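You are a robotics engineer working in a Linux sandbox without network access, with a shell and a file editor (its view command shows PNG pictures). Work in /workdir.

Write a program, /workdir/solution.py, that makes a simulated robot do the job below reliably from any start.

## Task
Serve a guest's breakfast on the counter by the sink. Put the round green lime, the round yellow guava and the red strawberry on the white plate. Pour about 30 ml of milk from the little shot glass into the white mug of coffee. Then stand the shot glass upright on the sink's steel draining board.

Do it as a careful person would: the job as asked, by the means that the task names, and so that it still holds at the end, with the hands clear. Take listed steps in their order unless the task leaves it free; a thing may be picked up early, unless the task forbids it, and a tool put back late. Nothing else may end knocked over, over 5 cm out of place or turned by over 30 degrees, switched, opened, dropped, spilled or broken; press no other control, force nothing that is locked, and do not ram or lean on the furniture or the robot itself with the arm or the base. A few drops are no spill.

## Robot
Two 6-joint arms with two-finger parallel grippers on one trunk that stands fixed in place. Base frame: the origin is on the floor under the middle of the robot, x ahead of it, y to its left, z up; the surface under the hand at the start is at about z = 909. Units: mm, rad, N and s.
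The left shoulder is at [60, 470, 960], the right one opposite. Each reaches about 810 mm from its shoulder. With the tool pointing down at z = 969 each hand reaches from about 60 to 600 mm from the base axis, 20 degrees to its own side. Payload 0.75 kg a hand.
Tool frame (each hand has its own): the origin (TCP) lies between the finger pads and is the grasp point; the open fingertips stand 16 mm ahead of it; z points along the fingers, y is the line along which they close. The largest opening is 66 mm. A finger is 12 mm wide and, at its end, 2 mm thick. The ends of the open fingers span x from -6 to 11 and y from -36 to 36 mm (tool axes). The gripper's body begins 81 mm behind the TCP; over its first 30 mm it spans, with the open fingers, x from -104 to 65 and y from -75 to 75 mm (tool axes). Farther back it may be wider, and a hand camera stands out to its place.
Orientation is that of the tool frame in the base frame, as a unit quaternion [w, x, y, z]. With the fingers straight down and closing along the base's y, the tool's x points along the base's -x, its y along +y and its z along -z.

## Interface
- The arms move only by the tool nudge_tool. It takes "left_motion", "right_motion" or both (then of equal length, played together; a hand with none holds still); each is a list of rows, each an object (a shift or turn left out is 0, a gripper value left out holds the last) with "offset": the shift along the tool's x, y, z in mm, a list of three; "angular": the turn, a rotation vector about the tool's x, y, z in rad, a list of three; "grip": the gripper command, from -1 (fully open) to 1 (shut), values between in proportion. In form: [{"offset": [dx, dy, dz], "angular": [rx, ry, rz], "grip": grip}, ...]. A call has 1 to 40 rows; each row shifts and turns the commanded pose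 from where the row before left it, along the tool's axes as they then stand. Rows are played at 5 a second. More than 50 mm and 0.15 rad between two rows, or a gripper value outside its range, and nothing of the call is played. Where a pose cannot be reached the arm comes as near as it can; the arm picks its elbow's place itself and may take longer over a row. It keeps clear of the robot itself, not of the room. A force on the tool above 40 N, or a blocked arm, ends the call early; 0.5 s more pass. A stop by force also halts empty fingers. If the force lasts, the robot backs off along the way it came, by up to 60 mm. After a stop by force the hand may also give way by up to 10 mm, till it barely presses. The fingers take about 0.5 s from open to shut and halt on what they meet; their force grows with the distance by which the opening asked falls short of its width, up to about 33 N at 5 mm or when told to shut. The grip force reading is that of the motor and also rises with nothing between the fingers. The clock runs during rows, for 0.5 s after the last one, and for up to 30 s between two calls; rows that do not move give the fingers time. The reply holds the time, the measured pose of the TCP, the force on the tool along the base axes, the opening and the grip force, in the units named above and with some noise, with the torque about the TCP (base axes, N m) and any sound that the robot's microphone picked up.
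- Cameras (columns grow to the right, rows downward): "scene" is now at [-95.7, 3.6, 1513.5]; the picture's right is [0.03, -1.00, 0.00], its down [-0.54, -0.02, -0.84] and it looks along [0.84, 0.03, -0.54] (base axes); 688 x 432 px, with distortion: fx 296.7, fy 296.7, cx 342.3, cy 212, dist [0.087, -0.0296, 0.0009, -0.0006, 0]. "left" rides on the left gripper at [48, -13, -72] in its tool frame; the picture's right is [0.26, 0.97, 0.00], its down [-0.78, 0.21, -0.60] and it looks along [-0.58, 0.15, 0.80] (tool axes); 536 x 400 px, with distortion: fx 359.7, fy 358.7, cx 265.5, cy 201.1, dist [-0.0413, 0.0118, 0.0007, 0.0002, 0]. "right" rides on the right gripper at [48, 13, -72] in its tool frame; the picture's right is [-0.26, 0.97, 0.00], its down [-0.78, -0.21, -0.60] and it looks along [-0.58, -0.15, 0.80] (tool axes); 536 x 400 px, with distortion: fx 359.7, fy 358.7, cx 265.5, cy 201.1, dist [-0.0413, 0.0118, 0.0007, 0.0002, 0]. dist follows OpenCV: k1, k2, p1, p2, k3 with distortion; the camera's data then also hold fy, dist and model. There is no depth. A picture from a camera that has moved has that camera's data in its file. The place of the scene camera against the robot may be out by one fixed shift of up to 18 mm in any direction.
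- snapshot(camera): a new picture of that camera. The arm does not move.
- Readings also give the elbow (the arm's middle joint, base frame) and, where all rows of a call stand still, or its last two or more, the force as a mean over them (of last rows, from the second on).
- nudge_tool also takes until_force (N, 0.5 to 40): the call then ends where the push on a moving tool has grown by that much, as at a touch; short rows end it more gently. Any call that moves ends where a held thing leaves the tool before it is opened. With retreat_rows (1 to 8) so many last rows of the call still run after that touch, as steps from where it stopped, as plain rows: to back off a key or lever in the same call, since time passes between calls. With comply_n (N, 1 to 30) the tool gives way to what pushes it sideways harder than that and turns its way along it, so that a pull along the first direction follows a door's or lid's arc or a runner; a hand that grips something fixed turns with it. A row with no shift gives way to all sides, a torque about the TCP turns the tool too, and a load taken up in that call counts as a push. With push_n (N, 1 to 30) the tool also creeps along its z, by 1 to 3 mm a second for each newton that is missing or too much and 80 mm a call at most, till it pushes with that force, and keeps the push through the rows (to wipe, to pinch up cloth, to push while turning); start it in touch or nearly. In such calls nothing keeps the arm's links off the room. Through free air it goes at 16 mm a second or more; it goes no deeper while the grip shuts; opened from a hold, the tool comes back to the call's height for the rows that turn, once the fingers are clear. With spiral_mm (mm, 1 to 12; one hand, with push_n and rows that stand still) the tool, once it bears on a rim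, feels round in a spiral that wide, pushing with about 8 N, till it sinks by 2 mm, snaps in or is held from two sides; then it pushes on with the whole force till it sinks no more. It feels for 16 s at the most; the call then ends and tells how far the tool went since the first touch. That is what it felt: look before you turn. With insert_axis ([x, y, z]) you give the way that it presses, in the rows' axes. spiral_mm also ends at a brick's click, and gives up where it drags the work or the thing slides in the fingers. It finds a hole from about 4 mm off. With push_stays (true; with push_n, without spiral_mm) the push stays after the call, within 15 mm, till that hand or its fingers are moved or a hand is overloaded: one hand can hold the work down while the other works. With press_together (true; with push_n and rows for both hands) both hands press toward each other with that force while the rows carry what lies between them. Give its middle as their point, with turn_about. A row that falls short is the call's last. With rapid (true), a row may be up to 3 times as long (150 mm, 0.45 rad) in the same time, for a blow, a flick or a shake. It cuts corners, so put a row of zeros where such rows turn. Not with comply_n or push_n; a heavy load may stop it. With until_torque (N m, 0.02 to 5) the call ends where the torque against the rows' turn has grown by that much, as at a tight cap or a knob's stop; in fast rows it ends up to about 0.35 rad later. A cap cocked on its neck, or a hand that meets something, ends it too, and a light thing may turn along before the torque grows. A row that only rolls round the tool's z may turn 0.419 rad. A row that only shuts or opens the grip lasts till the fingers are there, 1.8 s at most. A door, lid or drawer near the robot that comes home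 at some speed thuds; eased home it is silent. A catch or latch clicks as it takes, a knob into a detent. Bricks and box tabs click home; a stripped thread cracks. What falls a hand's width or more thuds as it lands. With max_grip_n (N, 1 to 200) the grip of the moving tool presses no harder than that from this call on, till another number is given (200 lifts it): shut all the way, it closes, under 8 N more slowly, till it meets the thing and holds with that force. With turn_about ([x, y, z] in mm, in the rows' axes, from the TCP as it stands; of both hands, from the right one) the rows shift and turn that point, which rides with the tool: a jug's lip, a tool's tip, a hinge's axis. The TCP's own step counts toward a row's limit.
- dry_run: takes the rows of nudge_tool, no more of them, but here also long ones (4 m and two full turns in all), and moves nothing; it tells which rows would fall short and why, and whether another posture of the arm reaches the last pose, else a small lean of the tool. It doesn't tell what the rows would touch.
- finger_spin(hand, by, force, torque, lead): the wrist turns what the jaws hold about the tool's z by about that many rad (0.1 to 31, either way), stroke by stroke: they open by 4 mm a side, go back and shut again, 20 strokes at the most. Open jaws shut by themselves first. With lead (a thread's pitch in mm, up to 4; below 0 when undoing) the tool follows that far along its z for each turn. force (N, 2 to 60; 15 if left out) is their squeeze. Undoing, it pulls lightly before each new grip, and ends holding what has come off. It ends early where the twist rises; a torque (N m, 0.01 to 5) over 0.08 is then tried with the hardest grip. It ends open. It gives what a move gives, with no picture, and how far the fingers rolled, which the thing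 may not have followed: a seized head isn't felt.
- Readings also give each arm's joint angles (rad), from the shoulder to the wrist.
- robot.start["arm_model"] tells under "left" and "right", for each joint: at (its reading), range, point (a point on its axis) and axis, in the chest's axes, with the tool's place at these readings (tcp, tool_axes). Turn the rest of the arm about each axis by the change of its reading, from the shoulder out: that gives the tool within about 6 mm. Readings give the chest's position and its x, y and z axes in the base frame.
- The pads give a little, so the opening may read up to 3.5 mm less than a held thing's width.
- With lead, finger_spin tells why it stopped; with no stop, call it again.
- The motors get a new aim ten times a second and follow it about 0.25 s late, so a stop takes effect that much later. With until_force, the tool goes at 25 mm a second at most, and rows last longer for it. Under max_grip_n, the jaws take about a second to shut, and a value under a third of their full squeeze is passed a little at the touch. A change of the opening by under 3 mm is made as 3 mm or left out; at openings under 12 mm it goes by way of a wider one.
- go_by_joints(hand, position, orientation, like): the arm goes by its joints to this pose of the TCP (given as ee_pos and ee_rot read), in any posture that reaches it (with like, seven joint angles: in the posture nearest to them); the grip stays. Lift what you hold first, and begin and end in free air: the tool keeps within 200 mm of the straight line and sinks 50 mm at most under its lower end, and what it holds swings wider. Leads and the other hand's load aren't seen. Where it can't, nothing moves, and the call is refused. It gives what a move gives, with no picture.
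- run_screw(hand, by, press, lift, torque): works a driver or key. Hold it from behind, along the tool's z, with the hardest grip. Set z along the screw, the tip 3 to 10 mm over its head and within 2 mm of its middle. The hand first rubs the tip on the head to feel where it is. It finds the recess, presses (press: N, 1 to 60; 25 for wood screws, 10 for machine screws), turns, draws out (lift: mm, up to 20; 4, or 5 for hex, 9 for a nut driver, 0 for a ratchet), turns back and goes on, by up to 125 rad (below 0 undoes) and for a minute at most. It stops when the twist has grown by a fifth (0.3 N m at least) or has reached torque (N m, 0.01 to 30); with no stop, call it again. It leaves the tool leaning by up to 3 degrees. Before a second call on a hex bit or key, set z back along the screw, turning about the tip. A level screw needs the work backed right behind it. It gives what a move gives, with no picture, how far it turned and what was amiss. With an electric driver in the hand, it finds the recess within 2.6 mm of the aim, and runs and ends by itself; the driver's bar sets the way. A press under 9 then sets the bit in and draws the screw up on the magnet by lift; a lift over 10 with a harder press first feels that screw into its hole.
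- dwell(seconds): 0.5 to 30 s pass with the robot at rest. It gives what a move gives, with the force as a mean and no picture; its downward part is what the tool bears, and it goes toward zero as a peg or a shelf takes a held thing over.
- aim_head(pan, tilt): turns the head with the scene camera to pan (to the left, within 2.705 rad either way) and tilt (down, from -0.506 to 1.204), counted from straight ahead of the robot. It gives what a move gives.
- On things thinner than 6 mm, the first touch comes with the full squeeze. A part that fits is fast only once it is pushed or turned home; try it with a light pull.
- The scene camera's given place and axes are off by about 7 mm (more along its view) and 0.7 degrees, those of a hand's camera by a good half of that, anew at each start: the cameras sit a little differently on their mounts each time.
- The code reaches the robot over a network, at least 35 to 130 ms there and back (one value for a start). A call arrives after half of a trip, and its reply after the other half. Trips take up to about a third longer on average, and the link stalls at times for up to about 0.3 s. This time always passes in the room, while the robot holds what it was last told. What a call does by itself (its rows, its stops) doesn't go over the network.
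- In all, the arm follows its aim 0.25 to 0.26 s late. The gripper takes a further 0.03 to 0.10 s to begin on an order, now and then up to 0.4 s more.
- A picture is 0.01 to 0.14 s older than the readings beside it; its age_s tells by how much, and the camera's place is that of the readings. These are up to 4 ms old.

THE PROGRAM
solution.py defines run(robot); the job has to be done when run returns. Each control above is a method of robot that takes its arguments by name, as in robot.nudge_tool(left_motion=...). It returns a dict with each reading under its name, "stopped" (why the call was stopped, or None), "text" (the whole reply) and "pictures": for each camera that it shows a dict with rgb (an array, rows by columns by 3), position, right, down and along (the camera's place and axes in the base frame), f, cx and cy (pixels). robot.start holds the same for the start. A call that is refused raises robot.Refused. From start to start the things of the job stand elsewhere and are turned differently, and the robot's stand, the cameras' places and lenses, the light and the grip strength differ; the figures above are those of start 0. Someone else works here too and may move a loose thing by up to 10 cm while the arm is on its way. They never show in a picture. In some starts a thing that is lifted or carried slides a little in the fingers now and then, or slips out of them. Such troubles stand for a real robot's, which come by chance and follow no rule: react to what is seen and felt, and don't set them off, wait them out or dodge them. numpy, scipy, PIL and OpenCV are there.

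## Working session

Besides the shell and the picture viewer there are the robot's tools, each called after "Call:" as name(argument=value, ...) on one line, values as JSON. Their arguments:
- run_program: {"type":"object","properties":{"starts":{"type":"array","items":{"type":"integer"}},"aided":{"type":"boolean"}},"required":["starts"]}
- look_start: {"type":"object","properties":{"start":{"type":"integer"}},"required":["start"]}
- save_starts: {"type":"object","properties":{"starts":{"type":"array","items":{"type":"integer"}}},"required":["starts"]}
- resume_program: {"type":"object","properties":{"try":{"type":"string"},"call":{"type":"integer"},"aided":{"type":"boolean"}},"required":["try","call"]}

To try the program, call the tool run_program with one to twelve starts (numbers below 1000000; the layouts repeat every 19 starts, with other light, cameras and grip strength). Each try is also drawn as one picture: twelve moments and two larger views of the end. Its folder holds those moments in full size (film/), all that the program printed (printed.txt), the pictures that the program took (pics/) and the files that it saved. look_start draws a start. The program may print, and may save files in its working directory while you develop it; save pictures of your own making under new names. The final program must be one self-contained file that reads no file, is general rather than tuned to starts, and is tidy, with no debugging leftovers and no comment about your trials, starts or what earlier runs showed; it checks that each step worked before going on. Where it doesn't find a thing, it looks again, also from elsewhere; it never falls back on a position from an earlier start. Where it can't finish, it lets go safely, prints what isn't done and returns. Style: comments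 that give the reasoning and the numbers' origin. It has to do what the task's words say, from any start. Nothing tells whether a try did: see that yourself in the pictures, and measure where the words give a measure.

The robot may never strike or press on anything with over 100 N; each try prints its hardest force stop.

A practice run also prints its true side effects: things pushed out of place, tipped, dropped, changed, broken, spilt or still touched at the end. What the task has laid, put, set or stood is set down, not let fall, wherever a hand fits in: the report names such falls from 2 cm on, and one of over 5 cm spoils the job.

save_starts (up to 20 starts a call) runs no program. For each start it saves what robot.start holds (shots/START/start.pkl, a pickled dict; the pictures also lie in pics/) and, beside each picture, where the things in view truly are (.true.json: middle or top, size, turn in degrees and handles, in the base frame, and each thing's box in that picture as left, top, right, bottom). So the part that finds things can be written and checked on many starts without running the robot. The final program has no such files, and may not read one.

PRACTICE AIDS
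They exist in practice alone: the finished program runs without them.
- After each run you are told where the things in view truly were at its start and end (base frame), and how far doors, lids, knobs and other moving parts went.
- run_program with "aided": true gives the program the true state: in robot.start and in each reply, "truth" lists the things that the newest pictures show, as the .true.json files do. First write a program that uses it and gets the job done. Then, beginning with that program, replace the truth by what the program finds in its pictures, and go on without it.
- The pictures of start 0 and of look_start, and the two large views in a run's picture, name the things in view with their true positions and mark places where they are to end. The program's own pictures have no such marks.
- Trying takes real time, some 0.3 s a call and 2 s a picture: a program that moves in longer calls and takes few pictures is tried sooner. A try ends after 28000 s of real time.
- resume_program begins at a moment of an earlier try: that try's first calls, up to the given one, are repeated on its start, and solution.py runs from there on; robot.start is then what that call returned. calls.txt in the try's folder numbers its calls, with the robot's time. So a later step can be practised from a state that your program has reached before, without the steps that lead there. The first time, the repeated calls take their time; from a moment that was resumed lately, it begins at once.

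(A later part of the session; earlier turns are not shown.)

Call:
run_program(starts=[79,80,82,83,84,85,86,87,88,89])

```text
start 79: the program ran to its end; ended at 155 s after 116 calls; force stops 0; side effects: none; picture: runs/044_start79/film.png
truly, at the start (base frame, mm): strawberry middle [386.0, -267.0, 937.0], turned 34.0 degrees; side plate top [323.0, -124.0, 931.0], turned 177.0 degrees; guava middle [387.0, -401.0, 946.0], turned 71.0 degrees; lime middle [268.0, -285.0, 944.0], turned -88.0 degrees; shot glass middle [285.0, 178.0, 963.0], turned -169.0 degrees; coffee mug middle [410.0, 101.0, 967.0], turned 104.0 degrees; draining board top [410.0, 335.0, 923.0], turned -90.0 degrees; side plate middle [323.0, -124.0, 935.0], turned 177.0 degrees; lid middle [505.0, 247.0, 1158.0], turned -115.0 degrees; small plate dial middle [472.0, -155.0, 974.0], turned to 0.0 degrees (shut 0.0, open 240.0); water bottle middle [505.0, 247.0, 1043.0], turned -115.0 degrees; large plate dial middle [472.0, -365.0, 974.0], turned to 0.0 degrees (shut 0.0, open 240.0); lid middle [512.0, 172.0, 1158.0], turned -85.0 degrees; water bottle middle [512.0, 172.0, 1043.0], turned -85.0 degrees; hot plate middle [590.0, -250.0, 957.0], turned -90.0 degrees; tap spout middle [687.0, 596.0, 1097.0], turned to 0.0 degrees (shut -60.0, open 45.0)
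truly, at the end (base frame, mm): strawberry middle [303.0, -140.0, 945.0], turned 56.0 degrees; side plate top [323.0, -124.0, 931.0], turned 177.0 degrees; guava middle [354.0, -147.0, 954.0], turned 121.0 degrees; lime middle [319.0, -92.0, 952.0], turned -89.0 degrees; shot glass middle [404.0, 336.0, 963.0], turned -137.0 degrees; coffee mug middle [410.0, 101.0, 967.0], turned 104.0 degrees; draining board top [410.0, 335.0, 923.0], turned -90.0 degrees; sponge middle [350.0, -590.0, 939.0]; large plate dial middle [472.0, -365.0, 974.0], turned to 0.0 degrees (shut 0.0, open 240.0); hot plate plug middle [480.0, -546.0, 940.0], turned 104.0 degrees; lid middle [505.0, 247.0, 1158.0], turned -115.0 degrees; water bottle middle [505.0, 247.0, 1043.0], turned -115.0 degrees; lid middle [512.0, 172.0, 1158.0], turned -85.0 degrees; water bottle middle [512.0, 172.0, 1043.0], turned -85.0 degrees; small plate dial middle [472.0, -155.0, 974.0], turned to 0.0 degrees (shut 0.0, open 240.0); tap spout middle [687.0, 596.0, 1097.0], turned to 0.0 degrees (shut -60.0, open 45.0)
truly, parts that move: small plate dial turns from 0 (shut) to 240 (open) degrees: 0 at the start, 0 to 0 on the way, 0 at the end; large plate dial turns from 0 (shut) to 240 (open) degrees: 0 at the start, 0 to 0 on the way, 0 at the end; tap spout turns from -60 (shut) to 45 (open) degrees: 0 at the start, 0 to 0 on the way, 0 at the end; coffee maker lid turns from 0 (shut) to 88 (open) degrees: -0 at the start, -0 to -0 on the way, -0 at the end
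Breakfast is served, with 30 ml of milk in the coffee.

start 80: the program ran to its end; ended at 131 s after 98 calls; force stops 0; side effects: none; picture: runs/044_start80/film.png
truly, at the start (base frame, mm): strawberry middle [362.0, -557.0, 937.0], turned -91.0 degrees; side plate top [440.0, -200.0, 931.0], turned -90.0 degrees; guava middle [451.0, -359.0, 946.0], turned 97.0 degrees; lime middle [375.0, -372.0, 944.0], turned 173.0 degrees; shot glass middle [389.0, 77.0, 963.0], turned -12.0 degrees; coffee mug middle [432.0, -26.0, 967.0], turned -81.0 degrees; draining board top [510.0, 235.0, 923.0], turned -90.0 degrees; side plate middle [440.0, -200.0, 935.0], turned -90.0 degrees; small plate dial middle [572.0, -255.0, 974.0], turned to 0.0 degrees (shut 0.0, open 240.0); large plate dial middle [572.0, -465.0, 974.0], turned to 0.0 degrees (shut 0.0, open 240.0); lid middle [605.0, 147.0, 1158.0], turned -115.0 degrees
truly, at the end (base frame, mm): strawberry middle [415.0, -220.0, 945.0], turned -9.0 degrees; side plate top [440.0, -200.0, 931.0], turned -90.0 degrees; guava middle [460.0, -227.0, 954.0], turned 98.0 degrees; lime middle [451.0, -168.0, 952.0], turned -167.0 degrees; shot glass middle [509.0, 238.0, 963.0], turned 9.0 degrees; coffee mug middle [432.0, -26.0, 967.0], turned -81.0 degrees; draining board top [510.0, 235.0, 923.0], turned -90.0 degrees; large plate dial middle [572.0, -465.0, 974.0], turned to 0.0 degrees (shut 0.0, open 240.0); sponge middle [450.0, -690.0, 939.0]; side plate middle [440.0, -200.0, 935.0], turned -90.0 degrees; small plate dial middle [572.0, -255.0, 974.0], turned to 0.0 degrees (shut 0.0, open 240.0); hot plate plug middle [580.0, -647.0, 940.0], turned 104.0 degrees; lid middle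 [605.0, 147.0, 1158.0], turned -115.0 degrees
truly, parts that move: small plate dial turns from 0 (shut) to 240 (open) degrees: 0 at the start, 0 to 0 on the way, 0 at the end; large plate dial turns from 0 (shut) to 240 (open) degrees: 0 at the start, 0 to 0 on the way, 0 at the end; coffee maker lid turns from 0 (shut) to 88 (open) degrees: -0 at the start, -0 to -0 on the way, -0 at the end; tap spout turns from -60 (shut) to 45 (open) degrees: 0 at the start, 0 to 0 on the way, 0 at the end
Breakfast is served, with 29 ml of milk in the coffee.

start 82: the program ran to its end; ended at 152 s after 118 calls; force stops 0; side effects: none; picture: runs/044_start82/film.png
truly, at the start (base frame, mm): strawberry middle [449.0, -466.0, 937.0], turned 76.0 degrees; side plate top [440.0, -200.0, 931.0], turned -90.0 degrees; guava middle [455.0, -370.0, 946.0], turned -88.0 degrees; lime middle [383.0, -389.0, 944.0], turned 27.0 degrees; shot glass middle [383.0, 10.0, 963.0], turned -47.0 degrees; coffee mug middle [511.0, -47.0, 967.0], turned 1.0 degrees; draining board top [510.0, 235.0, 923.0], turned -90.0 degrees; side plate middle [440.0, -200.0, 935.0], turned -90.0 degrees; small plate dial middle [572.0, -255.0, 974.0], turned to 0.0 degrees (shut 0.0, open 240.0); large plate dial middle [572.0, -465.0, 974.0], turned to 0.0 degrees (shut 0.0, open 240.0); lid middle [605.0, 147.0, 1158.0], turned -115.0 degrees
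truly, at the end (base frame, mm): strawberry middle [419.0, -217.0, 945.0], turned 51.0 degrees; side plate top [440.0, -200.0, 931.0], turned -90.0 degrees; guava middle [472.0, -216.0, 954.0], turned -72.0 degrees; lime middle [434.0, -170.0, 952.0], turned 37.0 degrees; shot glass middle [522.0, 236.0, 963.0], turned -19.0 degrees; coffee mug middle [511.0, -47.0, 967.0], turned 1.0 degrees; draining board top [510.0, 235.0, 923.0], turned -90.0 degrees; large plate dial middle [572.0, -465.0, 974.0], turned to 0.0 degrees (shut 0.0, open 240.0); sponge middle [450.0, -690.0, 939.0]; side plate middle [440.0, -200.0, 935.0], turned -90.0 degrees; small plate dial middle [572.0, -255.0, 974.0], turned to 0.0 degrees (shut 0.0, open 240.0); hot plate plug middle [580.0, -647.0, 940.0], turned 104.0 degrees; lid middle [605.0, 147.0, 1158.0], turned -115.0 degrees
truly, parts that move: small plate dial turns from 0 (shut) to 240 (open) degrees: 0 at the start, 0 to 0 on the way, 0 at the end; large plate dial turns from 0 (shut) to 240 (open) degrees: 0 at the start, 0 to 0 on the way, 0 at the end; coffee maker lid turns from 0 (shut) to 88 (open) degrees: -0 at the start, -0 to -0 on the way, -0 at the end; tap spout turns from -60 (shut) to 45 (open) degrees: 0 at the start, 0 to 0 on the way, 0 at the end; cold tap turns from 0 (shut) to 120 (open) degrees: 0 at the start, 0 to 0 on the way, 0 at the end
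Breakfast is served, with 30 ml of milk in the coffee.

start 83: the program ran to its end; ended at 127 s after 93 calls; force stops 0; side effects: none; picture: runs/044_start83/film.png
truly, at the start (base frame, mm): strawberry middle [360.0, -437.0, 937.0], turned 15.0 degrees; side plate top [390.0, -100.0, 931.0], turned -90.0 degrees; guava middle [382.0, -342.0, 946.0], turned -14.0 degrees; lime middle [387.0, -244.0, 944.0], turned -153.0 degrees; shot glass middle [420.0, 208.0, 963.0], turned -85.0 degrees; coffee mug middle [374.0, 94.0, 967.0], turned -64.0 degrees; draining board top [460.0, 335.0, 923.0], turned -90.0 degrees; sponge middle [400.0, -590.0, 939.0]; large plate dial middle [522.0, -365.0, 974.0], turned to 0.0 degrees (shut 0.0, open 240.0); hot plate plug middle [530.0, -546.0, 940.0], turned 104.0 degrees; lid middle [555.0, 247.0, 1158.0], turned -115.0 degrees; water bottle middle [555.0, 247.0, 1043.0], turned -115.0 degrees; lid middle [562.0, 172.0, 1158.0], turned -85.0 degrees; water bottle middle [562.0, 172.0, 1043.0], turned -85.0 degrees; small plate dial middle [522.0, -155.0, 974.0], turned to 0.0 degrees (shut 0.0, open 240.0); side plate middle [390.0, -100.0, 935.0], turned -90.0 degrees
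truly, at the end (base frame, mm): strawberry middle [368.0, -119.0, 945.0], turned 25.0 degrees; side plate top [390.0, -100.0, 931.0], turned -90.0 degrees; guava middle [427.0, -106.0, 954.0], turned 54.0 degrees; lime middle [394.0, -62.0, 952.0], turned -134.0 degrees; shot glass middle [469.0, 338.0, 963.0], turned -57.0 degrees; coffee mug middle [374.0, 94.0, 967.0], turned -64.0 degrees; draining board top [460.0, 335.0, 923.0], turned -90.0 degrees; sponge middle [400.0, -590.0, 939.0]; large plate dial middle [522.0, -365.0, 974.0], turned to 0.0 degrees (shut 0.0, open 240.0); hot plate plug middle [530.0, -546.0, 940.0], turned 104.0 degrees; lid middle [555.0, 247.0, 1158.0], turned -115.0 degrees; water bottle middle [555.0, 247.0, 1043.0], turned -115.0 degrees; lid middle [562.0, 172.0, 1158.0], turned -85.0 degrees; water bottle middle [562.0, 172.0, 1043.0], turned -85.0 degrees; small plate dial middle [522.0, -155.0, 974.0], turned to 0.0 degrees (shut 0.0, open 240.0); side plate middle [390.0, -100.0, 935.0], turned -90.0 degrees
truly, parts that move: large plate dial turns from 0 (shut) to 240 (open) degrees: 0 at the start, 0 to 0 on the way, 0 at the end; small plate dial turns from 0 (shut) to 240 (open) degrees: 0 at the start, 0 to 0 on the way, 0 at the end; coffee maker lid turns from 0 (shut) to 88 (open) degrees: -0 at the start, -0 to -0 on the way, -0 at the end; tap spout turns from -60 (shut) to 45 (open) degrees: 0 at the start, 0 to 0 on the way, 0 at the end
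Breakfast is served, with 27 ml of milk in the coffee.

start 84: the program ran to its end; ended at 141 s after 113 calls; force stops 0; side effects: none; picture: runs/044_start84/film.png
truly, at the start (base frame, mm): strawberry middle [477.0, -478.0, 937.0], turned -69.0 degrees; side plate top [533.0, -112.0, 931.0], turned 4.0 degrees; guava middle [609.0, -328.0, 946.0], turned -125.0 degrees; lime middle [495.0, -280.0, 944.0], turned -14.0 degrees; shot glass middle [594.0, 164.0, 963.0], turned -51.0 degrees; coffee mug middle [567.0, 54.0, 967.0], turned 6.0 degrees; draining board top [610.0, 335.0, 923.0], turned -90.0 degrees; sponge middle [550.0, -590.0, 939.0]; large plate dial middle [672.0, -365.0, 974.0], turned to 0.0 degrees (shut 0.0, open 240.0); hot plate plug middle [680.0, -546.0, 940.0], turned 104.0 degrees
truly, at the end (base frame, mm): strawberry middle [499.0, -124.0, 947.0], turned 22.0 degrees; side plate top [533.0, -111.0, 931.0], turned 4.0 degrees; guava middle [559.0, -115.0, 954.0], turned -60.0 degrees; lime middle [528.0, -73.0, 952.0], turned 55.0 degrees; shot glass middle [607.0, 339.0, 963.0], turned -34.0 degrees; coffee mug middle [567.0, 54.0, 967.0], turned 6.0 degrees; draining board top [610.0, 335.0, 923.0], turned -90.0 degrees; sponge middle [550.0, -590.0, 939.0]; large plate dial middle [672.0, -365.0, 974.0], turned to 0.0 degrees (shut 0.0, open 240.0); hot plate plug middle [680.0, -546.0, 940.0], turned 104.0 degrees
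truly, parts that move: large plate dial turns from 0 (shut) to 240 (open) degrees: 0 at the start, 0 to 0 on the way, 0 at the end; small plate dial turns from 0 (shut) to 240 (open) degrees: 0 at the start, 0 to 0 on the way, 0 at the end; coffee maker lid turns from 0 (shut) to 88 (open) degrees: -0 at the start, -0 to -0 on the way, -0 at the end; tap spout turns from -60 (shut) to 45 (open) degrees: 0 at the start, 0 to 0 on the way, 0 at the end
Breakfast is served, with 30 ml of milk in the coffee.

start 85: the program ran to its end; ended at 138 s after 113 calls; force stops 0; side effects: none; picture: runs/044_start85/film.png
truly, at the start (base frame, mm): strawberry middle [328.0, -436.0, 937.0], turned 108.0 degrees; side plate top [377.0, -115.0, 931.0], turned -2.0 degrees; guava middle [444.0, -419.0, 946.0], turned -168.0 degrees; lime middle [398.0, -267.0, 944.0], turned 162.0 degrees; shot glass middle [388.0, 159.0, 963.0], turned -122.0 degrees; coffee mug middle [457.0, 50.0, 967.0], turned 0.0 degrees; draining board top [460.0, 285.0, 923.0], turned -90.0 degrees; side plate middle [377.0, -115.0, 935.0], turned -2.0 degrees; small plate dial middle [522.0, -205.0, 974.0], turned to 0.0 degrees (shut 0.0, open 240.0); lid middle [555.0, 197.0, 1158.0], turned -115.0 degrees; water bottle middle [555.0, 197.0, 1043.0], turned -115.0 degrees; large plate dial middle [522.0, -415.0, 974.0], turned to 0.0 degrees (shut 0.0, open 240.0); lid middle [562.0, 122.0, 1158.0], turned -85.0 degrees; tap spout middle [737.0, 546.0, 1097.0], turned to 0.0 degrees (shut -60.0, open 45.0)
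truly, at the end (base frame, mm): strawberry middle [347.0, -128.0, 945.0], turned 48.0 degrees; side plate top [377.0, -115.0, 931.0], turned -2.0 degrees; guava middle [400.0, -125.0, 954.0], turned 156.0 degrees; lime middle [372.0, -82.0, 952.0], turned -179.0 degrees; shot glass middle [465.0, 288.0, 963.0], turned -97.0 degrees; coffee mug middle [457.0, 50.0, 967.0], turned 0.0 degrees; draining board top [460.0, 285.0, 923.0], turned -90.0 degrees; large plate dial middle [522.0, -415.0, 974.0], turned to 0.0 degrees (shut 0.0, open 240.0); sponge middle [400.0, -640.0, 939.0]; hot plate plug middle [530.0, -597.0, 940.0], turned 104.0 degrees; lid middle [555.0, 197.0, 1158.0], turned -115.0 degrees; small plate dial middle [522.0, -205.0, 974.0], turned to 0.0 degrees (shut 0.0, open 240.0); water bottle middle [555.0, 197.0, 1043.0], turned -115.0 degrees; side plate middle [377.0, -115.0, 935.0], turned -2.0 degrees; lid middle [562.0, 122.0, 1158.0], turned -85.0 degrees; hot plate middle [640.0, -300.0, 957.0], turned -90.0 degrees
truly, parts that move: small plate dial turns from 0 (shut) to 240 (open) degrees: 0 at the start, 0 to 0 on the way, 0 at the end; large plate dial turns from 0 (shut) to 240 (open) degrees: 0 at the start, 0 to 0 on the way, 0 at the end; tap spout turns from -60 (shut) to 45 (open) degrees: 0 at the start, 0 to 0 on the way, 0 at the end; coffee maker lid turns from 0 (shut) to 88 (open) degrees: -0 at the start, -0 to -0 on the way, -0 at the end
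Breakfast is served, with 29 ml of milk in the coffee.

start 86: the program ran to its end; ended at 147 s after 118 calls; force stops 0; side effects: none; picture: runs/044_start86/film.png
truly, at the start (base frame, mm): strawberry middle [457.0, -371.0, 937.0], turned 129.0 degrees; side plate top [425.0, -91.0, 931.0], turned 6.0 degrees; guava middle [504.0, -247.0, 946.0], turned 79.0 degrees; lime middle [430.0, -230.0, 944.0], turned 1.0 degrees; shot glass middle [457.0, 207.0, 963.0], turned -141.0 degrees; coffee mug middle [445.0, 92.0, 967.0], turned -18.0 degrees; draining board top [510.0, 335.0, 923.0], turned -90.0 degrees; sponge middle [450.0, -590.0, 939.0]; large plate dial middle [572.0, -365.0, 974.0], turned to 0.0 degrees (shut 0.0, open 240.0); hot plate plug middle [580.0, -546.0, 940.0], turned 104.0 degrees; lid middle [605.0, 247.0, 1158.0], turned -115.0 degrees; water bottle middle [605.0, 247.0, 1043.0], turned -115.0 degrees; lid middle [612.0, 172.0, 1158.0], turned -85.0 degrees
truly, at the end (base frame, mm): strawberry middle [379.0, -83.0, 947.0], turned -162.0 degrees; side plate top [425.0, -91.0, 931.0], turned 6.0 degrees; guava middle [439.0, -116.0, 954.0], turned 109.0 degrees; lime middle [427.0, -59.0, 952.0], turned -57.0 degrees; shot glass middle [506.0, 336.0, 963.0], turned -123.0 degrees; coffee mug middle [445.0, 92.0, 967.0], turned -18.0 degrees; draining board top [510.0, 335.0, 923.0], turned -90.0 degrees; sponge middle [450.0, -590.0, 939.0]; large plate dial middle [572.0, -365.0, 974.0], turned to 0.0 degrees (shut 0.0, open 240.0); hot plate plug middle [580.0, -546.0, 940.0], turned 104.0 degrees; lid middle [605.0, 247.0, 1158.0], turned -115.0 degrees; water bottle middle [605.0, 247.0, 1043.0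], turned -115.0 degrees; lid middle [612.0, 172.0, 1158.0], turned -85.0 degrees
truly, parts that move: large plate dial turns from 0 (shut) to 240 (open) degrees: 0 at the start, 0 to 0 on the way, 0 at the end; small plate dial turns from 0 (shut) to 240 (open) degrees: 0 at the start, 0 to 0 on the way, 0 at the end; coffee maker lid turns from 0 (shut) to 88 (open) degrees: -0 at the start, -0 to -0 on the way, -0 at the end; tap spout turns from -60 (shut) to 45 (open) degrees: 0 at the start, 0 to 0 on the way, 0 at the end
Breakfast is served, with 29 ml of milk in the coffee.

start 87: the program ran to its end; ended at 131 s after 102 calls; force stops 0; side effects: none; picture: runs/044_start87/film.png
truly, at the start (base frame, mm): strawberry middle [440.0, -468.0, 937.0], turned -13.0 degrees; side plate top [383.0, -232.0, 931.0], turned -3.0 degrees; guava middle [360.0, -462.0, 946.0], turned 106.0 degrees; lime middle [331.0, -385.0, 944.0], turned -167.0 degrees; shot glass middle [337.0, 104.0, 963.0], turned -66.0 degrees; coffee mug middle [405.0, -2.0, 967.0], turned 150.0 degrees; draining board top [460.0, 235.0, 923.0], turned -90.0 degrees; side plate middle [383.0, -232.0, 935.0], turned -3.0 degrees; large plate dial middle [522.0, -465.0, 974.0], turned to 0.0 degrees (shut 0.0, open 240.0); small plate dial middle [522.0, -255.0, 974.0], turned to 0.0 degrees (shut 0.0, open 240.0); lid middle [555.0, 147.0, 1158.0], turned -115.0 degrees; water bottle middle [555.0, 147.0, 1043.0], turned -115.0 degrees; tap spout middle [737.0, 496.0, 1097.0], turned to 0.0 degrees (shut -60.0, open 45.0); sponge middle [400.0, -690.0, 939.0]; hot plate middle [640.0, -350.0, 957.0], turned -90.0 degrees
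truly, at the end (base frame, mm): strawberry middle [358.0, -248.0, 945.0], turned 25.0 degrees; side plate top [383.0, -232.0, 931.0], turned -3.0 degrees; guava middle [412.0, -243.0, 954.0], turned 133.0 degrees; lime middle [374.0, -195.0, 952.0], turned -156.0 degrees; shot glass middle [456.0, 232.0, 963.0], turned -46.0 degrees; coffee mug middle [405.0, -2.0, 967.0], turned 150.0 degrees; draining board top [460.0, 235.0, 923.0], turned -90.0 degrees; large plate dial middle [522.0, -465.0, 974.0], turned to 0.0 degrees (shut 0.0, open 240.0); sponge middle [400.0, -690.0, 939.0]; side plate middle [383.0, -232.0, 935.0], turned -3.0 degrees; hot plate plug middle [530.0, -647.0, 940.0], turned 104.0 degrees; small plate dial middle [522.0, -255.0, 974.0], turned to 0.0 degrees (shut 0.0, open 240.0); lid middle [555.0, 147.0, 1158.0], turned -115.0 degrees; hot plate middle [640.0, -350.0, 957.0], turned -90.0 degrees; water bottle middle [555.0, 147.0, 1043.0], turned -115.0 degrees; tap spout middle [737.0, 496.0, 1097.0], turned to 0.0 degrees (shut -60.0, open 45.0)
truly, parts that move: large plate dial turns from 0 (shut) to 240 (open) degrees: 0 at the start, 0 to 0 on the way, 0 at the end; small plate dial turns from 0 (shut) to 240 (open) degrees: 0 at the start, 0 to 0 on the way, 0 at the end; tap spout turns from -60 (shut) to 45 (open) degrees: 0 at the start, 0 to 0 on the way, 0 at the end
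Breakfast is served, with 28 ml of milk in the coffee.

start 88: the program ran to its end; ended at 138 s after 103 calls; force stops 0; side effects: none; picture: runs/044_start88/film.png
truly, at the start (base frame, mm): strawberry middle [318.0, -584.0, 937.0], turned -131.0 degrees; side plate top [390.0, -200.0, 931.0], turned -90.0 degrees; guava middle [450.0, -425.0, 946.0], turned 67.0 degrees; lime middle [331.0, -346.0, 944.0], turned 46.0 degrees; shot glass middle [330.0, 35.0, 963.0], turned -37.0 degrees; coffee mug middle [456.0, 0.0, 967.0], turned 72.0 degrees; draining board top [460.0, 235.0, 923.0], turned -90.0 degrees; side plate middle [390.0, -200.0, 935.0], turned -90.0 degrees; small plate dial middle [522.0, -255.0, 974.0], turned to 0.0 degrees (shut 0.0, open 240.0); large plate dial middle [522.0, -465.0, 974.0], turned to 0.0 degrees (shut 0.0, open 240.0); lid middle [555.0, 147.0, 1158.0], turned -115.0 degrees; water bottle middle [555.0, 147.0, 1043.0], turned -115.0 degrees; tap spout middle [737.0, 496.0, 1097.0], turned to 0.0 degrees (shut -60.0, open 45.0)
truly, at the end (base frame, mm): strawberry middle [365.0, -228.0, 945.0], turned -52.0 degrees; side plate top [390.0, -200.0, 931.0], turned -90.0 degrees; guava middle [409.0, -228.0, 954.0], turned 126.0 degrees; lime middle [391.0, -170.0, 952.0], turned 61.0 degrees; shot glass middle [459.0, 240.0, 963.0], turned -9.0 degrees; coffee mug middle [456.0, 0.0, 967.0], turned 72.0 degrees; draining board top [460.0, 235.0, 923.0], turned -90.0 degrees; large plate dial middle [522.0, -465.0, 974.0], turned to 0.0 degrees (shut 0.0, open 240.0); sponge middle [400.0, -690.0, 939.0]; small plate dial middle [522.0, -255.0, 974.0], turned to 0.0 degrees (shut 0.0,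 open 240.0); hot plate plug middle [530.0, -647.0, 940.0], turned 104.0 degrees; side plate middle [390.0, -200.0, 935.0], turned -90.0 degrees; lid middle [555.0, 147.0, 1158.0], turned -115.0 degrees; hot plate middle [640.0, -350.0, 957.0], turned -90.0 degrees; water bottle middle [555.0, 147.0, 1043.0], turned -115.0 degrees; tap spout middle [737.0, 496.0, 1097.0], turned to 0.0 degrees (shut -60.0, open 45.0)
truly, parts that move: small plate dial turns from 0 (shut) to 240 (open) degrees: 0 at the start, 0 to 0 on the way, 0 at the end; large plate dial turns from 0 (shut) to 240 (open) degrees: 0 at the start, 0 to 0 on the way, 0 at the end; tap spout turns from -60 (shut) to 45 (open) degrees: 0 at the start, 0 to 0 on the way, 0 at the end; coffee maker lid turns from 0 (shut) to 88 (open) degrees: -0 at the start, -0 to -0 on the way, -0 at the end
Breakfast is served, with 29 ml of milk in the coffee.

start 89: the program ran to its end; ended at 149 s after 126 calls; force stops 0; side effects: none; picture: runs/044_start89/film.png
truly, at the start (base frame, mm): strawberry middle [488.0, -359.0, 937.0], turned 100.0 degrees; side plate top [540.0, -100.0, 931.0], turned -90.0 degrees; guava middle [575.0, -273.0, 946.0], turned 10.0 degrees; lime middle [467.0, -245.0, 944.0], turned -129.0 degrees; shot glass middle [578.0, 185.0, 963.0], turned -71.0 degrees; coffee mug middle [543.0, 81.0, 967.0], turned -156.0 degrees; draining board top [610.0, 335.0, 923.0], turned -90.0 degrees; sponge middle [550.0, -590.0, 939.0]; large plate dial middle [672.0, -365.0, 974.0], turned to 0.0 degrees (shut 0.0, open 240.0); hot plate plug middle [680.0, -546.0, 940.0], turned 104.0 degrees
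truly, at the end (base frame, mm): strawberry middle [515.0, -104.0, 945.0], turned 33.0 degrees; side plate top [539.0, -101.0, 931.0], turned -90.0 degrees; guava middle [558.0, -126.0, 954.0], turned 37.0 degrees; lime middle [533.0, -70.0, 952.0], turned -170.0 degrees; shot glass middle [618.0, 333.0, 963.0], turned -37.0 degrees; coffee mug middle [543.0, 81.0, 967.0], turned -156.0 degrees; draining board top [610.0, 335.0, 923.0], turned -90.0 degrees; sponge middle [550.0, -590.0, 939.0]; large plate dial middle [672.0, -365.0, 974.0], turned to 0.0 degrees (shut 0.0, open 240.0); hot plate plug middle [680.0, -546.0, 940.0], turned 104.0 degrees
truly, parts that move: large plate dial turns from 0 (shut) to 240 (open) degrees: 0 at the start, 0 to 0 on the way, 0 at the end; small plate dial turns from 0 (shut) to 240 (open) degrees: 0 at the start, 0 to 0 on the way, 0 at the end; coffee maker lid turns from 0 (shut) to 88 (open) degrees: -0 at the start, -0 to -0 on the way, -0 at the end; tap spout turns from -60 (shut) to 45 (open) degrees: 0 at the start, 0 to 0 on the way, 0 at the end
Breakfast is served, with 29 ml of milk in the coffee.
```

```bash
cd /workdir && cat dev/vend.py; python3 dev/vend.py 44; ls runs/044_start83/pics | grep left.png | tr '\n' ' '
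```

```text
# first and last look of the left hand at the standing glass, and the last scene picture
import sys,glob,cv2,numpy as np
ims=[]
for d in sorted(glob.glob(f'runs/{int(sys.argv[1]):03d}_start*')):
    last=sorted(glob.glob(d+'/pics/*_left.png'))[-1]; sc=sorted(glob.glob(d+'/pics/*_scene.png'))[-1]
    a=cv2.imread(last)[::-1,::-1][60:400,130:400]; b=cv2.resize(cv2.imread(sc)[60:290,130:470],(502,340))
    im=np.ascontiguousarray(np.hstack([a,b])); t=d.split('start')[1]
    cv2.putText(im,t,(3,18),0,.7,(0,0,0),4); cv2.putText(im,t,(3,18),0,.7,(0,255,255),1); ims.append(im)
ims+=[ims[0]*0]*(-len(ims)%2)
cv2.imwrite('pics/a.png',np.vstack([np.hstack(ims[i:i+2]) for i in range(0,len(ims),2)]))
000_left.png 071_left.png 074_left.png 076_left.png 081_left.png 084_left.png 092_left.png 096_left.png 106_left.png 
```

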